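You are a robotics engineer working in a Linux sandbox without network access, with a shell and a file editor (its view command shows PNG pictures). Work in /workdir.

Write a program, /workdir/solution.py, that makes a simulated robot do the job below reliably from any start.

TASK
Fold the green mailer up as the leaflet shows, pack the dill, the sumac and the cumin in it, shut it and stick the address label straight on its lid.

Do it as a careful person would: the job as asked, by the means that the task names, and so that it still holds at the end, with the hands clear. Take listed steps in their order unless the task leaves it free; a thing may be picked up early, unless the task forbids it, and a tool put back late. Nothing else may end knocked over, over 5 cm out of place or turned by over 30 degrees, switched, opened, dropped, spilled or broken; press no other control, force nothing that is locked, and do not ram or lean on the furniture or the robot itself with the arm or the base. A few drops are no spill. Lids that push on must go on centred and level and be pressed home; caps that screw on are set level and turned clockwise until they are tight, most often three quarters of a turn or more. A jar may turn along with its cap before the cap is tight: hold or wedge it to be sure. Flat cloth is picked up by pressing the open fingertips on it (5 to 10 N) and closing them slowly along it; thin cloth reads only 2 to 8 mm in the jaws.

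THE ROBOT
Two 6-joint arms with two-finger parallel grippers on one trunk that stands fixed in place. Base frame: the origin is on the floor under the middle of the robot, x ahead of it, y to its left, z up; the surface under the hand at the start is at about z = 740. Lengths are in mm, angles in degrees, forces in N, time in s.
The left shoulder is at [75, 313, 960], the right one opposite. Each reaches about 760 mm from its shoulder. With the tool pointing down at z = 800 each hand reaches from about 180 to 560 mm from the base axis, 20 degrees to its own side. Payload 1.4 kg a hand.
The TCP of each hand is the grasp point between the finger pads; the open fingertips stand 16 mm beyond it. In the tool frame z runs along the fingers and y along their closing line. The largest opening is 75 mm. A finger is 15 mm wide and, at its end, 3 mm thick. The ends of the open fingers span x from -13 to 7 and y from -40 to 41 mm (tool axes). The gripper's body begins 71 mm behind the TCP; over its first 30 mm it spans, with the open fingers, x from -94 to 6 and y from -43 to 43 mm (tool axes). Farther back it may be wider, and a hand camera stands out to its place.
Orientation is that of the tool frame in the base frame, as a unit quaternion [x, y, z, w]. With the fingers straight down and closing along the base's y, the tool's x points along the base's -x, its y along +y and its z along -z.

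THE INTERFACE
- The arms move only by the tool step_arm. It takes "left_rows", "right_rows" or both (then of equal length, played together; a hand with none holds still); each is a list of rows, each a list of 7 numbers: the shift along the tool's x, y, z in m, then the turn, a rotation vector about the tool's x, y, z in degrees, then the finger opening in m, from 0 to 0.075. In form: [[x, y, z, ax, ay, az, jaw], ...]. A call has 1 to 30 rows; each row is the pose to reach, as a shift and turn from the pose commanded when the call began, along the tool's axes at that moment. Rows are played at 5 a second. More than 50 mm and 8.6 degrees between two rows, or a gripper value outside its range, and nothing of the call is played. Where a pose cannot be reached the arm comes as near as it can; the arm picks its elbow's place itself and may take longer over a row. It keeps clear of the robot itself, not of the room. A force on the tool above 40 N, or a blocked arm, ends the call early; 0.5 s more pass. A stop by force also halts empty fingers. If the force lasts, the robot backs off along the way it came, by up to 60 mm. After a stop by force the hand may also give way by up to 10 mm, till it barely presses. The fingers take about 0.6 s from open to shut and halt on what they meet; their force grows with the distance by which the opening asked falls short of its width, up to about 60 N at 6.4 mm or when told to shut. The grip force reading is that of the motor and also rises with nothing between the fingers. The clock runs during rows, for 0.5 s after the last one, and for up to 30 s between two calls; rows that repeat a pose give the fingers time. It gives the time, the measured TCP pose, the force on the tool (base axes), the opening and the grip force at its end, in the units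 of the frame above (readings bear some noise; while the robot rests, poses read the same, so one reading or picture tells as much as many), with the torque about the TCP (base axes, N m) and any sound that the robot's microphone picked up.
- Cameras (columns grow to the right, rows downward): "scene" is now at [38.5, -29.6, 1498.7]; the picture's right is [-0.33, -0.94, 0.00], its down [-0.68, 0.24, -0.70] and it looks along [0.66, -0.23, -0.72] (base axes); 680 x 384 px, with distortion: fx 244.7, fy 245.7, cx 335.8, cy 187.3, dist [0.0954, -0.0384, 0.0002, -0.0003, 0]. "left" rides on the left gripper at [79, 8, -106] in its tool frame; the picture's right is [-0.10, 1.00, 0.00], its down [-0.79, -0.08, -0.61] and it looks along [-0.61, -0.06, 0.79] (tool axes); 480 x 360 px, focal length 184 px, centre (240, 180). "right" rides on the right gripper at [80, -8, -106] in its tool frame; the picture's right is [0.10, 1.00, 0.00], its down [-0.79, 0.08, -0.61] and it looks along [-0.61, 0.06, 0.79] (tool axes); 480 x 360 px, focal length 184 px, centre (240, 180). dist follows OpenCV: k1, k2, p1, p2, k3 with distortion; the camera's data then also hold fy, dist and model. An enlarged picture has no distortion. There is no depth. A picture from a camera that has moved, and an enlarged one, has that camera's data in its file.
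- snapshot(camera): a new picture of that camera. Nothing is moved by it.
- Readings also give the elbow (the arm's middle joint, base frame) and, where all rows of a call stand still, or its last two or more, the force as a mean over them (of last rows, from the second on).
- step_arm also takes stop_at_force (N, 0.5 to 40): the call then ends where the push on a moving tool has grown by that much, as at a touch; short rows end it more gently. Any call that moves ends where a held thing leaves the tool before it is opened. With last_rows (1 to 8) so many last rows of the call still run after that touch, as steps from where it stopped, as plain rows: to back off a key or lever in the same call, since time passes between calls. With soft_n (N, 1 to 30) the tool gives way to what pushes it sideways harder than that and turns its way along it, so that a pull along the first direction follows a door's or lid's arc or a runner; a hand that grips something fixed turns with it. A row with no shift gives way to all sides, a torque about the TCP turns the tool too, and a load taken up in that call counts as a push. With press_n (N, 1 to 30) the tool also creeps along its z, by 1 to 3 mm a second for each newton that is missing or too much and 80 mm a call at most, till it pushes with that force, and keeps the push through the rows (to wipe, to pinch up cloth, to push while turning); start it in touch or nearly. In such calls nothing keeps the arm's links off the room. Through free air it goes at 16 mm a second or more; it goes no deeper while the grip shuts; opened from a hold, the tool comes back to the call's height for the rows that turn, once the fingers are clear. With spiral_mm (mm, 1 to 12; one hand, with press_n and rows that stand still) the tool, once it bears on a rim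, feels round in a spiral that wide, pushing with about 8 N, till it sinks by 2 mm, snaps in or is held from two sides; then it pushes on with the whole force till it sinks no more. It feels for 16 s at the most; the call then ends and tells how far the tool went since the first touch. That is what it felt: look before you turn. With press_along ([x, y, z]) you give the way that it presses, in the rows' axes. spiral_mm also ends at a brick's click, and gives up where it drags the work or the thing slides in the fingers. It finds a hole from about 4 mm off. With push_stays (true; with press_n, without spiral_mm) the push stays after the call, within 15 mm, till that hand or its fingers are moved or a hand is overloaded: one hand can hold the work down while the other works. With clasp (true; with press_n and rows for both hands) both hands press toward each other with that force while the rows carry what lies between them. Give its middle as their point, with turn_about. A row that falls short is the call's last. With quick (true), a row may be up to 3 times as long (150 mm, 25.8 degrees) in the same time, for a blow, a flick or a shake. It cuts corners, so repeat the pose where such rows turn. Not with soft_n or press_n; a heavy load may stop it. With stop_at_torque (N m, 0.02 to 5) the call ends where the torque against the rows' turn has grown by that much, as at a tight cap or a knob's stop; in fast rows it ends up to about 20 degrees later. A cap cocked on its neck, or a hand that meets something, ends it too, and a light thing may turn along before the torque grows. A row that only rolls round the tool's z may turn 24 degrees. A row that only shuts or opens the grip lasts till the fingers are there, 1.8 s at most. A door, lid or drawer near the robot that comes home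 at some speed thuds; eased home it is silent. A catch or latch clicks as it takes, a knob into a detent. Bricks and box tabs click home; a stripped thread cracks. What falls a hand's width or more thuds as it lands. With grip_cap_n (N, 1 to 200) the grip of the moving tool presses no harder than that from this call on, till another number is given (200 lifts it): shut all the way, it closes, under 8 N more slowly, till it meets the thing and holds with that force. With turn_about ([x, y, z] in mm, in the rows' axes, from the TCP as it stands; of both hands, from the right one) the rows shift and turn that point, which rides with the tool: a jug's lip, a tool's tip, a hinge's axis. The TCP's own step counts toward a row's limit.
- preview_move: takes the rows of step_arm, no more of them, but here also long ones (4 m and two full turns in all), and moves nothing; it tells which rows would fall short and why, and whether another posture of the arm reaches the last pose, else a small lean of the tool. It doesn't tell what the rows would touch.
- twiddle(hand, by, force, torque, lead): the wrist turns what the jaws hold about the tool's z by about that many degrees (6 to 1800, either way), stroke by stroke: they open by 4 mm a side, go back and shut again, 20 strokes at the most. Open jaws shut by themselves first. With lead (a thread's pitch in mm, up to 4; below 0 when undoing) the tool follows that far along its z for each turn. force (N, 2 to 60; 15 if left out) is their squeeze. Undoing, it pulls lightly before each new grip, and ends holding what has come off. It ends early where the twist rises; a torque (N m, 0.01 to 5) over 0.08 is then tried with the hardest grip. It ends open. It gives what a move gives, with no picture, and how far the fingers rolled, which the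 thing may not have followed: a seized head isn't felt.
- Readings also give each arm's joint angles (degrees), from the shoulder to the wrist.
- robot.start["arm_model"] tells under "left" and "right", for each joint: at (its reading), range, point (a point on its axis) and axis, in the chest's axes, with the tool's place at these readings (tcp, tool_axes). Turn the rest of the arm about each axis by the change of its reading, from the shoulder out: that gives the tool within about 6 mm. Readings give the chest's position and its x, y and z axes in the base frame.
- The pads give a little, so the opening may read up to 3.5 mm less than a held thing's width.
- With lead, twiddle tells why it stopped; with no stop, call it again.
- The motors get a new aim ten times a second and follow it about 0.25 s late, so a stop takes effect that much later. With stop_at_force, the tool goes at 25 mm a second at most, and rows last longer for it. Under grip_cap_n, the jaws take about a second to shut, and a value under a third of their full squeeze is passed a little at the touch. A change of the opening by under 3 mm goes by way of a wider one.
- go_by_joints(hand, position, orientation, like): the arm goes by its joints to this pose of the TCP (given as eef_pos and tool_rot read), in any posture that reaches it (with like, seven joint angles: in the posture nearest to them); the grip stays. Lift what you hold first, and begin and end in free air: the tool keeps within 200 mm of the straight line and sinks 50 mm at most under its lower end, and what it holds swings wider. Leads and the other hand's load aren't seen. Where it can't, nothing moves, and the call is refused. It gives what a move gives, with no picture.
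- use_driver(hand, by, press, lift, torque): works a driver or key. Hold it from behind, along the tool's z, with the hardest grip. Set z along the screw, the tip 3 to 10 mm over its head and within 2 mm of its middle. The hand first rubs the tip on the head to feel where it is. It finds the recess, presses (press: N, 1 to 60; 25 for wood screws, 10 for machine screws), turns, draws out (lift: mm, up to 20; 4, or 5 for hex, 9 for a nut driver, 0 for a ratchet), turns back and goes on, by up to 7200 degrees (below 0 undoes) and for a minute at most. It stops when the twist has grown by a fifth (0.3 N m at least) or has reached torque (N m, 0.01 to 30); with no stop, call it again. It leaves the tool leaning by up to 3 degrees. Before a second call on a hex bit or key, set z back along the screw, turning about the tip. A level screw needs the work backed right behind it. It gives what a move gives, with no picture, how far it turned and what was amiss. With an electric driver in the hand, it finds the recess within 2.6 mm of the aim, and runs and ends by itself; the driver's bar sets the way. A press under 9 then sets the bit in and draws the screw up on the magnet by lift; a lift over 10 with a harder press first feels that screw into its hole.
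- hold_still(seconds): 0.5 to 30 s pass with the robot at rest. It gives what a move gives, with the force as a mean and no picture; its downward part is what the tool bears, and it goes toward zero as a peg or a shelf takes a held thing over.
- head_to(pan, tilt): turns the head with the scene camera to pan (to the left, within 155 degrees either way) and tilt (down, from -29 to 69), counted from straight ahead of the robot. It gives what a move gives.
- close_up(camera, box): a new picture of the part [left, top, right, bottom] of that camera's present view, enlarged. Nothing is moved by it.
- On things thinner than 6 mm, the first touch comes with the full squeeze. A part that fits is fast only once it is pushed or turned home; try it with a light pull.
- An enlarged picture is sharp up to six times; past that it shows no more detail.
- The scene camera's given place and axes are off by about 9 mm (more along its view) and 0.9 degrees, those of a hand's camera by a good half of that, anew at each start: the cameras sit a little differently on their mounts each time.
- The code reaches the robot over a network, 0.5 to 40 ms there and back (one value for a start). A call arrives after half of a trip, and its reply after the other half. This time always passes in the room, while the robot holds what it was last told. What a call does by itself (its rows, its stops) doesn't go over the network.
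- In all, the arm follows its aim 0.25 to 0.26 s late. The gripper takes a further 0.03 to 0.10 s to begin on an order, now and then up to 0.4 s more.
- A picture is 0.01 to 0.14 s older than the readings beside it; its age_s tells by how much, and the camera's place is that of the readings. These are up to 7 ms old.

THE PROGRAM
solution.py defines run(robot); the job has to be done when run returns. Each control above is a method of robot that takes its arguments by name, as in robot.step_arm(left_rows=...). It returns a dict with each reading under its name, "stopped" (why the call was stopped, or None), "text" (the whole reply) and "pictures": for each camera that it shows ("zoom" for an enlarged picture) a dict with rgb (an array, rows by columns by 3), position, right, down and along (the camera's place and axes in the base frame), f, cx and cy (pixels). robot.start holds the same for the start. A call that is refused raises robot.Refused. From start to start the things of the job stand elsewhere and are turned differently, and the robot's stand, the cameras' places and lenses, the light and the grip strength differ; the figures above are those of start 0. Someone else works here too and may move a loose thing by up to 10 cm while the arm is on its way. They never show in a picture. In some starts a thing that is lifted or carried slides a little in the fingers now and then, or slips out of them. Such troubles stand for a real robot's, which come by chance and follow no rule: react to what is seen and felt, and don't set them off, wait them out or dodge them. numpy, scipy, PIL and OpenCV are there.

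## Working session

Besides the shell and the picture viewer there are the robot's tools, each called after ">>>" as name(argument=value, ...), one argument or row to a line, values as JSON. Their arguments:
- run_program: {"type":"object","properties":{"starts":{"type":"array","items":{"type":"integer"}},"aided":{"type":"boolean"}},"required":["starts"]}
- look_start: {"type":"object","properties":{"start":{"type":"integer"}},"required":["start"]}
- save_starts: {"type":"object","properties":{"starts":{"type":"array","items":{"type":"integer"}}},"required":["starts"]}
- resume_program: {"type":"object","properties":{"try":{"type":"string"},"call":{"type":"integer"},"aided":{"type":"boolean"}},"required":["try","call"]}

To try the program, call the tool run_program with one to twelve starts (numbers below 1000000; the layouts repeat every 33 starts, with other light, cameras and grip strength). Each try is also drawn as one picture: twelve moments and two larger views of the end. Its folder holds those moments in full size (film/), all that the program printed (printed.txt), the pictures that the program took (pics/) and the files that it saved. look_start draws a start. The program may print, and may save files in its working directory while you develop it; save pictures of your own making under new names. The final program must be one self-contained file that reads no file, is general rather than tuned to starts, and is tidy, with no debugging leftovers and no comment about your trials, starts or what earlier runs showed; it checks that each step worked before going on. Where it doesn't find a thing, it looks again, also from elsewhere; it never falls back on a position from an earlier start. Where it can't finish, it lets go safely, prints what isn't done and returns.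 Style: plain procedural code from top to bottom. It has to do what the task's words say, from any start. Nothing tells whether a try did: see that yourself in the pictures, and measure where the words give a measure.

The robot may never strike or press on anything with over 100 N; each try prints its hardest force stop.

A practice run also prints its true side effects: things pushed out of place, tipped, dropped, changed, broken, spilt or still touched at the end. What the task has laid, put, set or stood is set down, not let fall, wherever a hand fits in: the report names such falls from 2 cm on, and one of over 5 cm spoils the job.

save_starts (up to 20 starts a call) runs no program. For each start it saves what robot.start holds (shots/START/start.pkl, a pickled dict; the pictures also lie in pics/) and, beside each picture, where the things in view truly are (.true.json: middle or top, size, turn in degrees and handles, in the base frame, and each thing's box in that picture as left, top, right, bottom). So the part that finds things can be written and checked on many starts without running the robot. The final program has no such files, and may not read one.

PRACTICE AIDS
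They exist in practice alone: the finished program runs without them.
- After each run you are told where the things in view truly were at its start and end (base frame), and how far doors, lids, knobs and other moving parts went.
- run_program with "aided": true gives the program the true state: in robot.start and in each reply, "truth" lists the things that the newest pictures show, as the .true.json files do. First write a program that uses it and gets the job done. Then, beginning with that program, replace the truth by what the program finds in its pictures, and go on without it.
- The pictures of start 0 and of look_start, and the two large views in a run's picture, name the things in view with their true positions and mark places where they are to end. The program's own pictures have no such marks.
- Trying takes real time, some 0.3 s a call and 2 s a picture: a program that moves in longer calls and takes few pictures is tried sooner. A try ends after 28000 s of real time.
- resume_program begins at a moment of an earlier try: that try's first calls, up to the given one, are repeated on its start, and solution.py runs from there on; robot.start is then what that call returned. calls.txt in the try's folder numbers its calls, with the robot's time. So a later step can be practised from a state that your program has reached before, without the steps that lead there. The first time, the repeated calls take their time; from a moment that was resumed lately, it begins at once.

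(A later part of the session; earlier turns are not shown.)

View /tmp/c.png

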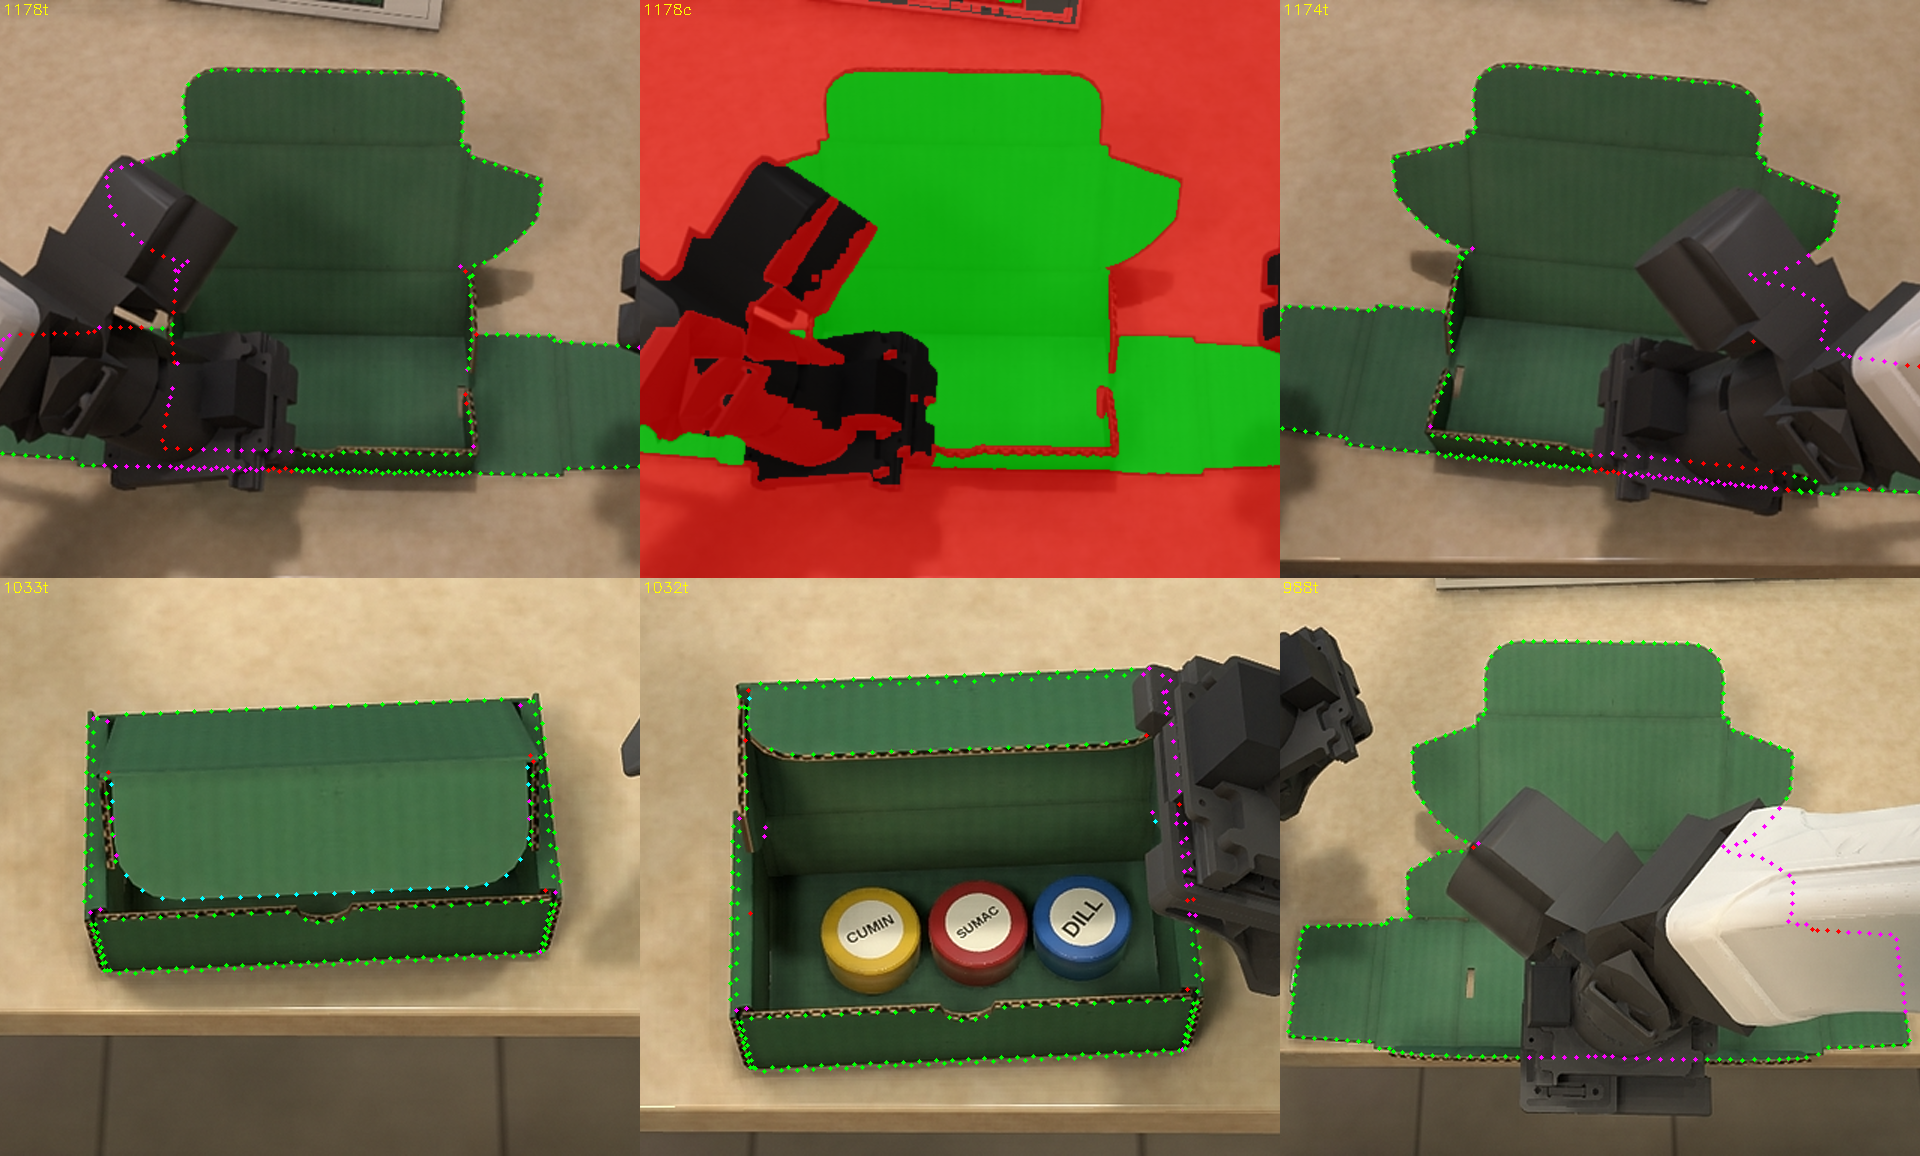

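```bash
cd /workdir && wc -l src/*.py && cat src/p1_arm.py
```

```text
  206 src/aids.py
  303 src/p1_arm.py
  309 src/p2_see.py
  234 src/p3_box.py
   38 src/p3_things.py
   87 src/p4_ready.py
  442 src/p5_fold.py
  253 src/p6_pack.py
  125 src/p7_label.py
 1997 total
"""Folds the green mailer, packs the three tins, shuts it and labels it.

Lengths are in mm, angles in degrees, forces in N. The box frame has its origin under the middle of
the mailer's base, X along the front wall to the robot's right, Y toward the lid and Z up.
"""
import re

import cv2
import numpy as np
from scipy.optimize import least_squares
from scipy.spatial.transform import Rotation

LEFT, RIGHT = HANDS = ("left", "right")
SIDE = {LEFT: -1, RIGHT: 1}
TABLE = 740.0
UP = np.array([0.0, 0.0, 1.0])
JOINTS = [0, 1, 3, 4, 5, 6]
TIP = 16.0
PLATFORM = np.array([160.0, 880.0])  # front and top of what the arms stand on
GIVE = np.array([0.16, 0.16, 0.16, 4.7, 4.7, 4.7])  # degrees a joint yields for each N m
STICK = np.array([0.1, 0.25, 0.14, 1.3, 0.6, 0.5])  # degrees a moving joint trails by friction
S = {"carrying": False, "clicks": 0}  # what is known of the robot and the things


class Trouble(Exception):
    """A step of the job did not work."""


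# ---------------------------------------------------------------- geometry

def sin(a):
    return np.sin(np.radians(a))


def cos(a):
    return np.cos(np.radians(a))


def unit(v):
    return np.asarray(v, float) / np.linalg.norm(v)


def wrap(a):
    return (a + 180) % 360 - 180


def cross(a, b):
    return np.array([a[1] * b[2] - a[2] * b[1], a[2] * b[0] - a[0] * b[2], a[0] * b[1] - a[1] * b[0]])


def turn(x, y, z):
    """The rotation matrix of a rotation vector."""
    return cv2.Rodrigues(np.radians([x, y, z]))[0]


def turn_of(R):
    return np.degrees(Rotation.from_matrix(R).as_rotvec())


def frame(place):
    """Origin and axes of a thing that lies on the table at (x, y, yaw)."""
    return np.array([place[0], place[1], TABLE]), turn(0, 0, place[2])


def to_world(P, place=None):
    o, R = frame(S["box"] if place is None else place)
    return o + np.asarray(P, float) @ R.T


def to_box(P, place=None):
    o, R = frame(S["box"] if place is None else place)
    return (np.asarray(P, float) - o) @ R


# ---------------------------------------------------------------- the arms

def arm_model(start, hand):
    m = start["arm_model"][hand]
    C, o = np.array(start["chest axes"], float).T, np.array(start["chest position"], float)
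    axes = Rotation.from_matrix(C @ np.array(m["tool_axes"]).T).as_matrix()
    return dict(at=np.array(m["at"])[JOINTS], range=np.array(m["range"])[JOINTS],
                point=np.array(m["point"])[JOINTS] @ C.T + o,
                axis=np.array([unit(a) for a in np.array(m["axis"])[JOINTS]]) @ C.T,
                tcp=C @ np.array(m["tcp"]) + o, axes=axes)


def chain(hand, q):
    """TCP, tool axes, joint points and joint axes as the motors tell them."""
    m = S["model"][hand]
    R, t, points, axes = np.eye(3), np.zeros(3), [], []
    for p, a, angle in zip(m["point"], m["axis"], q - m["at"]):
        points.append(R @ p + t)
        axes.append(R @ a)
        Q = turn(*(a * angle))
        t, R = t + R @ (p - Q @ p), R @ Q
    return R @ m["tcp"] + t, R @ m["axes"], np.array(points), np.array(axes)


def true_chain(hand, q, cal=None):
    """The same, corrected for joint offsets, sag and the place of the arm's foot."""
    cal = S["cal"][hand] if cal is None else cal
    p, R, points, axes = chain(hand, q)
    masses = np.array([(points[2] + points[3]) / 2, (points[3] + points[4]) / 2, points[5], p + R @ [-38, 0, -95]])
    weights = np.array([0.98, 0.47, 0.4, 0.7]) * 9.81e-3
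    q = q + cal[:6]
    for k, usual in enumerate((4.8, 0.3, 0.0)):
        lever = weights[k:] @ (masses[k:] - points[k + 2])
        q[k + 2] += cal[18 + k] * (lever[0] * axes[k + 2][1] - lever[1] * axes[k + 2][0] - usual)
    p, R, points, axes = chain(hand, q)
    G, foot = turn(*cal[9:12]), points[0]
    return foot + G @ (p - foot) + cal[6:9], G @ R, (points - foot) @ G.T + foot + cal[6:9], axes @ G.T


def solve(hand, tip, R, q):
    """Joint angles that bring the point between the fingertips to tip, and what is left of the error."""
    low, high = S["model"][hand]["range"].T + [[2], [-2]]
    low[2] = 15
    for _ in range(50):
        p, Q, points, axes = true_chain(hand, q)
        p = p + TIP * Q[:, 2]
        error = np.r_[tip - p, 150 * np.radians(turn_of(R @ Q.T))]
        if np.linalg.norm(error) < 0.1:
            break
        J = np.vstack([np.cross(axes, p - points).T, 150 * axes.T])
        d = np.degrees(np.linalg.solve(J.T @ J + 25 * np.eye(6), J.T @ error))
        q = np.clip(q + d * min(1, 15 / (np.abs(d).max() + 1e-9)), low, high)
    return q, np.linalg.norm(error)


def reach(hand, aim):
    """Joint angles for an aim, or None if the arm can't get there clear of the robot's own platform."""
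    d = aim[0] - S["model"][hand]["point"][0]
    for roll in (0, -80, 80):
        q, miss = solve(hand, aim[0], aim[1], np.array([np.degrees(np.arctan2(d[1], d[0])), 40, 90, 45, 90, roll]))
        p, R, points, axes = true_chain(hand, q)
        motor = points[4] + 80 * axes[4] * np.sign((points[5] - points[4]) @ axes[4])
        parts = np.vstack([points[3:], motor, p + R @ [88, 0, -118]])
        if miss < 1 and (np.linalg.norm(np.maximum(parts[:, ::2] - PLATFORM, 0), axis=1) > [62, 62, 62, 42, 36]).all():
            return q
    return None


def joints(hand):
    return np.array(S["reply"][hand + "_joint angles"], float)[JOINTS]


def reading(hand):
    reply = S["reply"]
    return np.array(reply[hand + "_eef_pos"], float), Rotation.from_quat(reply[hand + "_tool_rot"]).as_matrix()


def where(hand):
    """The point between the fingertips and the tool axes, as they truly are."""
    q = joints(hand)
    p, R = true_chain(hand, q)[:2]
    return p + TIP * R[:, 2] + reading(hand)[0] - chain(hand, q)[0], R


def opening(hand):
    return S["reply"][hand + "_opening"]


def force(hand):
    return np.array(S["reply"][hand + "_wrist_force"], float)


def take_over(hand, jaw):
    """Goes on from the measured pose, as the robot does after a stop."""
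    S["sent"][hand] = reading(hand)
    S["aim"][hand] = (*where(hand), jaw, np.zeros(3))
    S["q"][hand] = joints(hand)
    S["lead"][hand] = np.zeros(6)
    S["bias"][hand] = np.zeros(3)


def grip_axes(camera, lean_x=0, lean_y=0):
    """Tool axes in the box frame: the camera's side lies at that azimuth, the hand's top leans toward X and Y."""
    x = np.array([cos(camera), sin(camera), 0])
    return turn(-lean_y, lean_x, 0) @ np.column_stack([x, cross(-UP, x), -UP])


def pose(P, Q, jaw, push=(0, 0, 0), place=None):
    """An aim for a hand, given in the box frame: fingertips at P, axes Q, and the force it is to exert."""
    o, R = frame(S["box"] if place is None else place)
    return o + R @ np.asarray(P, float), R @ Q, jaw, R @ np.asarray(push, float)


def changed(hand, shift=(0, 0, 0), jaw=None, push=None):
    """The hand's present aim, shifted along the box axes or with another opening or push."""
    tip, R, old_jaw, old_push = S["aim"][hand]
    B = frame(S["box"])[1]
    return (tip + B @ np.asarray(shift, float), R, old_jaw if jaw is None else jaw,
            old_push if push is None else B @ np.asarray(push, float))


def between(a, b, t):
    R = a[1] @ turn(*(turn_of(a[1].T @ b[1]) * t))
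    return a[0] + (b[0] - a[0]) * t, R, a[2] + (b[2] - a[2]) * t, a[3] + (b[3] - a[3]) * t


def rows_needed(a, b, step):
    angle = np.linalg.norm(turn_of(a[1].T @ b[1]))
    return int(np.ceil(max(0.5, np.linalg.norm(b[0] - a[0]) / step, angle / 6, np.linalg.norm(b[3] - a[3]) / 5)))


def command(hand, aim):
    """The pose to send so that the soft, sticky arm comes to this aim."""
    tip, R, _, push = aim
    q, miss = solve(hand, tip + S["bias"][hand], R, S["q"][hand])
    note_miss(hand, tip, q, miss)
    if miss > 12:
        raise Trouble(f"a pose is out of the {hand} arm's reach")
    _, _, points, axes = true_chain(hand, q)
    S["lead"][hand] = np.clip(S["lead"][hand] + np.clip(2 * (q - S["q"][hand]), -1.2, 1.2), -STICK, STICK)
    S["q"][hand] = q
    return chain(hand, q + S["lead"][hand] + GIVE * (np.cross(axes, tip - points) @ push) / 1000)[:2]


def send(plan, hands, options):
    """Sends the first rows of a plan in one call. Gives the rows that are left."""
    first, sent = plan[0], S["sent"]
    n = 1 + int(max(max(np.linalg.norm(first[hand][0] - sent[hand][0]) / 49,
                        np.linalg.norm(turn_of(sent[hand][1].T @ first[hand][1])) / 8.5) for hand in hands))
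    plan = [{hand: between((*sent[hand], first[hand][2], 0), first[hand], (i + 1) / n) for hand in hands}
            for i in range(n)] + plan[1:]
    call = {}
    for hand in hands:
        p0, R0 = sent[hand]
        call[hand + "_rows"] = [[*(R0.T @ (p - p0) / 1000), *turn_of(R0.T @ R), float(np.clip(jaw, 0, 75)) / 1000]
                                for p, R, jaw, _ in (row[hand] for row in plan[:30])]
        sent[hand] = plan[:30][-1][hand][:2]
    reply = S["reply"] = S["robot"].step_arm(**call, **options)
    S["clicks"] += reply["text"].count("click")
    note_reply(reply)
    if not reply["stopped"] and "out of reach" not in reply["text"]:
        return plan[30:]
    slipped = re.search(r"row (\d+).*held thing left", reply["stopped"] or "")
    for hand in hands:
        sent[hand] = reading(hand)
    if slipped and not S["carrying"]:
        return plan[int(slipped[1]):] or plan[-1:]
    for hand in hands:
        take_over(hand, plan[:30][-1][hand][2])
    raise Trouble("a move was stopped")


def move(step=35, **options):
    """Takes the hands through lists of aims (left=, right=) together."""
    paths = {hand: options.pop(hand) for hand in HANDS if hand in options}
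    now, plan = {hand: S["aim"][hand] for hand in paths}, []
    last = {hand: (*S["sent"][hand], now[hand][2], 0) for hand in paths}
    for k in range(max(len(path) for path in paths.values())):
        goal = {hand: path[min(k, len(path) - 1)] for hand, path in paths.items()}
        n = max(rows_needed(now[hand], goal[hand], step) for hand in paths)
        for i in range(n):
            aims = {hand: between(now[hand], goal[hand], (i + 1) / n) for hand in paths}
            row = {hand: (*command(hand, aim), aim[2], 0) for hand, aim in aims.items()}
            parts = 1 + int(max(max(np.linalg.norm(row[hand][0] - last[hand][0]) / 49,
                                    np.linalg.norm(turn_of(last[hand][1].T @ row[hand][1])) / 8.5) for hand in paths))
            plan += [{hand: between(last[hand], row[hand], (j + 1) / parts) for hand in paths} for j in range(parts)]
            last = row
        now = goal
    for hand in paths:
        jaw = S["aim"][hand][2]
        for row in plan[:-1]:
            jaw = row[hand][2] if abs(row[hand][2] - jaw) > 3.1 else jaw
            row[hand] = (*row[hand][:2], jaw, 0)
    while plan:
        plan = send(plan, list(paths), options)
    S["aim"].update(now)


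def trim(hand, within=1.2):
    """Corrects what a hand in free air is still off its aim."""
    for _ in range(3):
        error = S["aim"][hand][0] - where(hand)[0]
        if np.abs(error).max() < within:
            break
        S["bias"][hand] = np.clip(S["bias"][hand] + 0.8 * error, -12, 12)
        move(**{hand: [S["aim"][hand]]})


def travel(**paths):
    """A move through free air."""
    for hand in paths:
        S["bias"][hand] = np.zeros(3)
    return move(step=45, **paths)


def swing(hand, aim):
    """A wide move through free air, along a straight line in the joints' angles that doesn't dip."""
    start, goal, path = S["q"][hand], reach(hand, aim), []
    if goal is None:
        raise Trouble(f"a pose is out of the {hand} arm's reach")
    for t in np.linspace(0, 1, 9)[1:-1]:
        p, R = true_chain(hand, start + (goal - start) * t)[:2]
        tip, straight = p + TIP * R[:, 2], between(S["aim"][hand], aim, t)
        path.append((np.r_[tip[:2], max(tip[2], straight[0][2])], R, *straight[2:]))
    travel(**{hand: path + [aim]})


def wait(seconds):
    S["reply"] = S["robot"].hold_still(seconds=seconds)
```

```bash
cd /workdir && cat src/p2_see.py
```

```text
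# ---------------------------------------------------------------- cameras

def project(cam, P):
    d = np.asarray(P, float) - cam["position"]
    depth = np.maximum(d @ cam["along"], 1.0)
    a, b = d @ cam["right"] / depth, d @ cam["down"] / depth
    if "dist" in cam:
        k1, k2, p1, p2, k3 = cam["dist"]
        r = np.minimum(a * a + b * b, 2.5)
        g = 1 + k1 * r + k2 * r ** 2 + k3 * r ** 3
        a, b = a * g + 2 * p1 * a * b + p2 * (r + 2 * a * a), b * g + p1 * (r + 2 * b * b) + 2 * p2 * a * b
    return np.stack([cam["cx"] + cam["f"] * a, cam["cy"] + cam.get("fy", cam["f"]) * b], -1)


def sample(image, uv):
    uv = (uv - 0.5).astype(np.float32)
    return cv2.remap(image, uv[..., 0], uv[..., 1], cv2.INTER_LINEAR, borderMode=cv2.BORDER_CONSTANT)


def axes_of(cam):
    return np.column_stack([cam["right"], cam["down"], cam["along"]])


def placed(cam, position, axes):
    return dict(cam, position=position, right=axes[:, 0], down=axes[:, 1], along=axes[:, 2])


def shifted(cam, x):
    return placed(cam, cam["position"] + x[:3], turn(*x[3:]) @ axes_of(cam))


def scene_view():
    S["wide"] = S["robot"].snapshot(camera="scene")["pictures"]["scene"]
    return shifted(S["wide"], S["head"])


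def scene_zoom(P, radius):
    """An enlarged picture from the head of what lies within radius of the point P."""
    cam = shifted(S["wide"], S["head"])
    height, width = cam["rgb"].shape[:2]
    u, v = project(cam, P)
    down = min(height / 2, radius * cam["f"] / np.linalg.norm(P - cam["position"]))
    across = down * width / height
    u, v = np.clip(u, across, width - across), np.clip(v, down, height - down)
    reply = S["robot"].close_up(camera="scene", box=[int(u - across), int(v - down), int(u + across), int(v + down)])
    note_picture(reply)
    return shifted(reply["pictures"]["zoom"], S["head"])


def hand_view(hand):
    cam = S["robot"].snapshot(camera=hand)["pictures"][hand]
    return on_hand(hand, cam, joints(hand)), cam


def on_hand(hand, cam, q, cal=None):
    """The hand's camera where the calibration puts it."""
    cal = S["cal"][hand] if cal is None else cal
    p, R = true_chain(hand, q, cal)[:2]
    offset, axes = S["mount"][hand]
    return placed(cam, p + R @ (offset + cal[12:15]), R @ turn(*cal[15:18]) @ axes)


def from_above(cam, z, scale):
    """The picture laid flat at height z: rows run along x and columns along y, from (100, -700) on."""
    x, y = np.meshgrid(np.arange(100, 900, scale), np.arange(-700, 700, scale), indexing="ij")
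    return sample(cam["rgb"], project(cam, np.stack([x, y, np.full_like(x, z)], -1).astype(float))).astype(np.float32)


def greenness(rgb):
    return (rgb[..., 1] - rgb[..., 0]) / (rgb[..., 1] + rgb[..., 0] + 10)


def warmth(rgb):
    return (rgb[..., 0] - rgb[..., 2]) / (rgb[..., 0] + rgb[..., 2] + 10)


def note_colours(cam):
    """Notes how green the table and the card look in this light, and how warm the table."""
    P, N = blank_outline()
    table, card = (sample(cam["rgb"].astype(np.float32), project(cam, to_world(P + d * N))[None]) for d in (10, -8))
    S["colours"] = np.median(greenness(table)), np.median(greenness(card)), np.median(warmth(table))


def across_rim(cam, image, P, N, s):
    """Samples the image across a rim, at s pixels outward from its points P, whose outward normals are N.

    Gives the points' pixels, the rim's normals in the picture, the samples and which points are in view.
    """
    uv = project(cam, P)
    along = project(cam, P + np.cross(UP, N)) - uv
    normal = along[:, ::-1] * [1, -1] / (np.linalg.norm(along, axis=1)[:, None] + 1e-9)
    normal *= np.sign(((project(cam, P + N) - uv) * normal).sum(1))[:, None]
    seen = (uv > 6).all(1) & (uv < np.array(image.shape[1::-1]) - 6).all(1) & ((P - cam["position"]) @ cam["along"] > 30)
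    return uv, normal, sample(image, uv[:, None] + s[None, :, None] * normal[:, None]), seen


def fit_rim(cam, image, rim, x, spread, reaches):
    """Fits x, so that the points of rim(x) lie where the image, scaled from 0 to 1, falls off outward.

    Gives x and the share of the rim that agrees.
    """
    x = guess = np.array(x, float)
    for reach in reaches:
        s = np.arange(-reach - 2, reach + 2.1, 0.5)
        uv, normal, profile, seen = across_rim(cam, image, *rim(x), s)
        fall = cv2.blur(profile[:, :-6] - profile[:, 6:], (3, 1))
        best = (fall * (1 - 0.5 * np.abs(s[3:-3]) / (reach + 1))).argmax(1)
        ok = seen & (fall[np.arange(len(uv)), best] > 0.2)
        if ok.sum() < 10:
            return x, 0
        found = uv + s[3:-3][best, None] * normal

        def misfit(x):
            return ((project(cam, rim(x)[0]) - found) * normal).sum(1)[ok]

        x = least_squares(lambda x: np.r_[misfit(x), (x - guess) / spread / 2], x, loss="cauchy", f_scale=max(0.5, reach / 6)).x
    return x, (np.abs(misfit(x)) < 1.2).sum() / len(uv)


def rectangle(width, depth, count=12):
    """Points along the rim of a rectangle and their outward normals."""
    t, half = np.linspace(-0.92, 0.92, count)[:, None], np.array([width, depth, 0]) / 2
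    sides = np.array([(1, 0, 0), (0, 1, 0), (-1, 0, 0), (0, -1, 0)], float)
    return np.vstack([(n + t * cross(UP, n)) * half for n in sides]), np.repeat(sides, count, 0)


def best_match(mask, polygon, yaws, border, scale=4):
    """Where a flat shape fits the mask best, as (x, y, yaw), and how well; a border around it should be empty."""
    half = int(np.linalg.norm(polygon, axis=1).max() + border) // scale + 2
    mask, best = cv2.copyMakeBorder(mask.astype(np.float32), *[half] * 4, cv2.BORDER_CONSTANT), (None, -np.inf)
    for yaw in yaws:
        shape = np.zeros((2 * half + 1, 2 * half + 1), np.float32)
        corners = (polygon @ turn(0, 0, yaw).T)[:, 1::-1] / scale + half
        cv2.fillPoly(shape, [np.round(corners * 16).astype(np.int32)], 1, shift=4)
        weights = (2 * shape - cv2.dilate(shape, np.ones((2 * border // scale + 1,) * 2))) / shape.sum()
        _, share, _, (column, row) = cv2.minMaxLoc(cv2.matchTemplate(mask, weights, cv2.TM_CCORR))
        if share > best[1]:
            best = np.array([100.0 + scale * row, -700 + scale * column, yaw]), share
    return best


# ---------------------------------------------------------------- the flat blank

CARD = 2.8
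HALF_OUTLINE = [
    [(0, -87.5), (5.5, -89), (9.5, -93), (11, -98.5), (89.5, -98.5), (89.5, -96.5), (106, -96), (131, -81),
     (131, -52.5), (127.5, -49)],
    [(131, -47.7), (145.7, -47.7), (145.7, -43.5), (202.5, -40.5), (202.5, -12)],
    [(202.5, 12), (202.5, 40.5), (145.7, 43.5), (145.7, 47.7), (131, 47.7)],
    [(127.5, 49), (131, 52.5), (131, 81.5), (106, 96.5), (96, 96.7)],
    [(94, 104.5), (100, 108), (112, 119), (125, 139), (125, 166), (82.5, 181), (82.5, 188)],
    [(77, 189), (77, 213), (75.3, 221.5), (70.7, 228.3), (64, 232.8), (56, 234.5), (0, 234.5)]]


def blank_polygon():
    half = np.array([p for part in HALF_OUTLINE for p in part], float)
    both = np.vstack([half, half[::-1] * [-1, 1]])
    return np.c_[both, np.zeros(len(both))]


def blank_outline():
    """Points along the blank's rim and their outward normals."""
    points, normals = [], []
    for part in HALF_OUTLINE:
        for a, b in zip(np.array(part[:-1], float), np.array(part[1:], float)):
            count, d = int(np.linalg.norm(b - a) / 5), unit(b - a)
            for k in range(count):
                x, y = a + (b - a) * (k + 0.5) / count
                points += [(x, y, 0), (-x, y, 0)]
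                normals += [(d[1], -d[0], 0), (-d[1], -d[0], 0)]
    return np.array(points), np.array(normals)


def find_rim(cam, place, reach):
    """Looks for the blank's rim within reach pixels of where it is expected.

    Gives the rim points (box frame) that were found, their pixels and the rim's normals in the picture.
    """
    P, N = blank_outline()
    P[:, 2] = np.where(((to_box(cam["position"], place) - P) * N).sum(1) > 0, 0, CARD)
    s = np.arange(-reach - 5, reach + 5.1, 0.5)
    uv, normal, profile, seen = across_rim(cam, cam["rgb"].astype(np.float32), to_world(P, place), N @ frame(place)[1].T, s)
    red, green = profile[..., 0], greenness(profile)
    lit = profile[..., 1] > 45
    if lit.sum() < 200:
        return P[:0], uv[:0], normal[:0]
    table, card = np.percentile(green[lit], [15, 85])
    k = np.arange(10, len(s) - 10)
    fits = (np.maximum(green[:, k - 6], green[:, k - 10]) > table + 0.55 * (card - table))
    fits &= (green[:, k + 5] < table + 0.3 * (card - table)) & (red[:, k + 5] > 1.3 * red[:, k - 6])
    score = (red[:, k + 2] - red[:, k - 2]) * fits
    best, i = (score * (1 - 0.5 * np.abs(s[k]) / (reach + 1))).argmax(1), np.arange(len(P))
    near = k[best][:, None] + np.arange(-3, 4)
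    weight = np.maximum(red[i[:, None], near + 1] - red[i[:, None], near - 1], 0) ** 2 + 1e-6
    found = uv + ((weight * s[near]).sum(1) / weight.sum(1))[:, None] * normal
    ok = seen & (score[i, best] > 8)
    return P[ok], found[ok], normal[ok]


def fit_camera(cam, place, reaches):
    """The camera's shift and turn that lay the blank's rim on the picture, and how many points agree."""
    x, agree = np.zeros(6), 0
    for reach in reaches:
        P, found, normal = find_rim(shifted(cam, x), place, reach)
        if len(P) < 20:
            return x, 0

        def misfit(x):
            return ((project(shifted(cam, x), to_world(P, place)) - found) * normal).sum(1)

        prior = np.array([0.03, 0.03, 0.03, 0.1, 0.1, 0.1]) * reach / 25
        x = least_squares(lambda x: np.r_[misfit(x), x * prior], x, loss="cauchy", f_scale=max(0.4, reach / 6)).x
        agree = (np.abs(misfit(x)) < 1).sum()
    return x, agree


def fit_blank(cam, place, reaches):
    """The place of the flat blank near a guess, and how many rim points agree."""
    place, agree = np.array(place, float), 0
    for reach in reaches:
        P, found, normal = find_rim(cam, place, reach)
        if len(P) < 20:
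            return place, 0

        def misfit(x):
            return ((project(cam, to_world(P, x)) - found) * normal).sum(1)

        place = least_squares(misfit, place, loss="cauchy", f_scale=max(0.4, reach / 6)).x
        agree = (np.abs(misfit(place)) < 1).sum()
    return place, agree


def search_blank(cam):
    """The rough place of the flat blank anywhere on the table, and the share of it that looks green."""
    top = from_above(cam, TABLE, 4)
    green = greenness(top)
    table = np.median(green[top[..., 1] > 60])
    return best_match((green > table + 0.16) & (top[..., 1] > 30), blank_polygon(), range(-180, 180, 4), 16)


def find_table_edge(cam, near):
    """The table's front edge as x = a + b y, from the step in brightness on the robot's side of the place near."""
    x, y = np.meshgrid(np.arange(150, near[0] - 40, 1.0), np.arange(-280, 281, 10.0) + near[1])
    rgb = sample(cam["rgb"].astype(np.float32), project(cam, np.stack([x, y, np.full_like(x, TABLE)], -1)))
    bright = np.log(cv2.blur(rgb[..., 0], (3, 1)) + 10)
    rise = np.clip(bright[:, 6:] - bright[:, :-6], 0, 0.5) * (bright[:, 6:] > np.percentile(bright[:, -30:], 60) - 0.5)
    best = (-1, None)
    for slope in np.arange(-0.3, 0.301, 0.004):
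        columns = np.arange(rise.shape[1]) + np.round(slope * (y[:, :1] - near[1])).astype(int)
        inside = (columns >= 0) & (columns < rise.shape[1])
        score = (np.take_along_axis(rise, np.clip(columns, 0, rise.shape[1] - 1), 1) * inside).mean(0)
        score = np.convolve(score, [0.2] * 5, "same")
        if score.max() > best[0]:
            best = score.max(), np.array([153 + score.argmax() - slope * near[1], slope])
    return best[1], best[0]


# ---------------------------------------------------------------- calibration of an arm

def fingertips(hand, shots):
    """The pixels of the two open fingertips in the hand's camera."""
    image = np.percentile([cam["rgb"][..., 1] for cam, _, _ in shots], 75, axis=0).astype(np.float32)
    cam, tips = placed(shots[0][0], *S["mount"][hand]), []
    for y in (-38.5, 38.5):
        guess = project(cam, [5, y, TIP])
        along = unit(guess - project(cam, [0, y, 0]))
        across = np.array([-along[1], along[0]])
        s, t = np.meshgrid(np.arange(-30, 22, 0.25), np.arange(-24, 24, 0.25), indexing="ij")
        patch = sample(image, guess + s[..., None] * along + t[..., None] * across)
        dark = patch < (np.percentile(patch[:40], 15) + np.percentile(patch[-60:], 30)) / 2
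        labels = cv2.connectedComponents(dark.astype(np.uint8))[1]
        finger = labels == np.bincount(labels[:8][dark[:8]], minlength=2).argmax()
        end = np.nonzero(finger.sum(1) >= 8)[0].max()
        tips.append(guess + s[end, 0] * along + t[0][finger[end - 4]].mean() * across)
    return np.array(tips)


def fit_arm(hand, shots, tips=None):
    """Fits the arm's calibration to where the blank shows its camera to have been. Gives each shot's misfit."""
    spread = np.r_[[3] * 6, 12, 12, 4, [1] * 3, [4] * 3, [0.5] * 3, [0.4] * 3]
    usual = np.r_[np.zeros(18), 0.4, 0, 0]
    offset, axes = S["mount"][hand]

    def misfits(cal):
        out = []
        for cam, q, seen in shots:
            guess = on_hand(hand, cam, q, cal)
            spin = turn_of(axes_of(seen) @ axes_of(guess).T)
            slip = seen["position"] + 150 * seen["along"] - guess["position"] - 150 * guess["along"]
            out.append(np.r_[slip, 4 * spin])
        return np.array(out)

    def residuals(cal):
        out = np.r_[(misfits(cal) * weights[:, None]).ravel(), 0.7 * (cal - usual) / spread]
        if tips is None:
            return out
        cam = placed(shots[0][0], offset + cal[12:15], turn(*cal[15:18]) @ axes)
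        return np.r_[out, 3 * (project(cam, [[5.8, -38.5, 15.3], [5.8, 38.5, 15.3]]) - tips).ravel()]

    cal, weights = S["cal"][hand], np.ones(len(shots))
    for _ in range(2 if tips is None else 5):
        r = residuals(cal)
        J = np.array([(residuals(cal + 0.01 * e) - r) / 0.01 for e in np.eye(len(cal))]).T
        cal = cal - np.linalg.lstsq(J, r, rcond=None)[0]
        weights = 1 / np.sqrt(1 + (misfits(cal) ** 2).sum(1) / 9)
    S["cal"][hand] = cal
    return np.linalg.norm(misfits(cal), axis=1)
```

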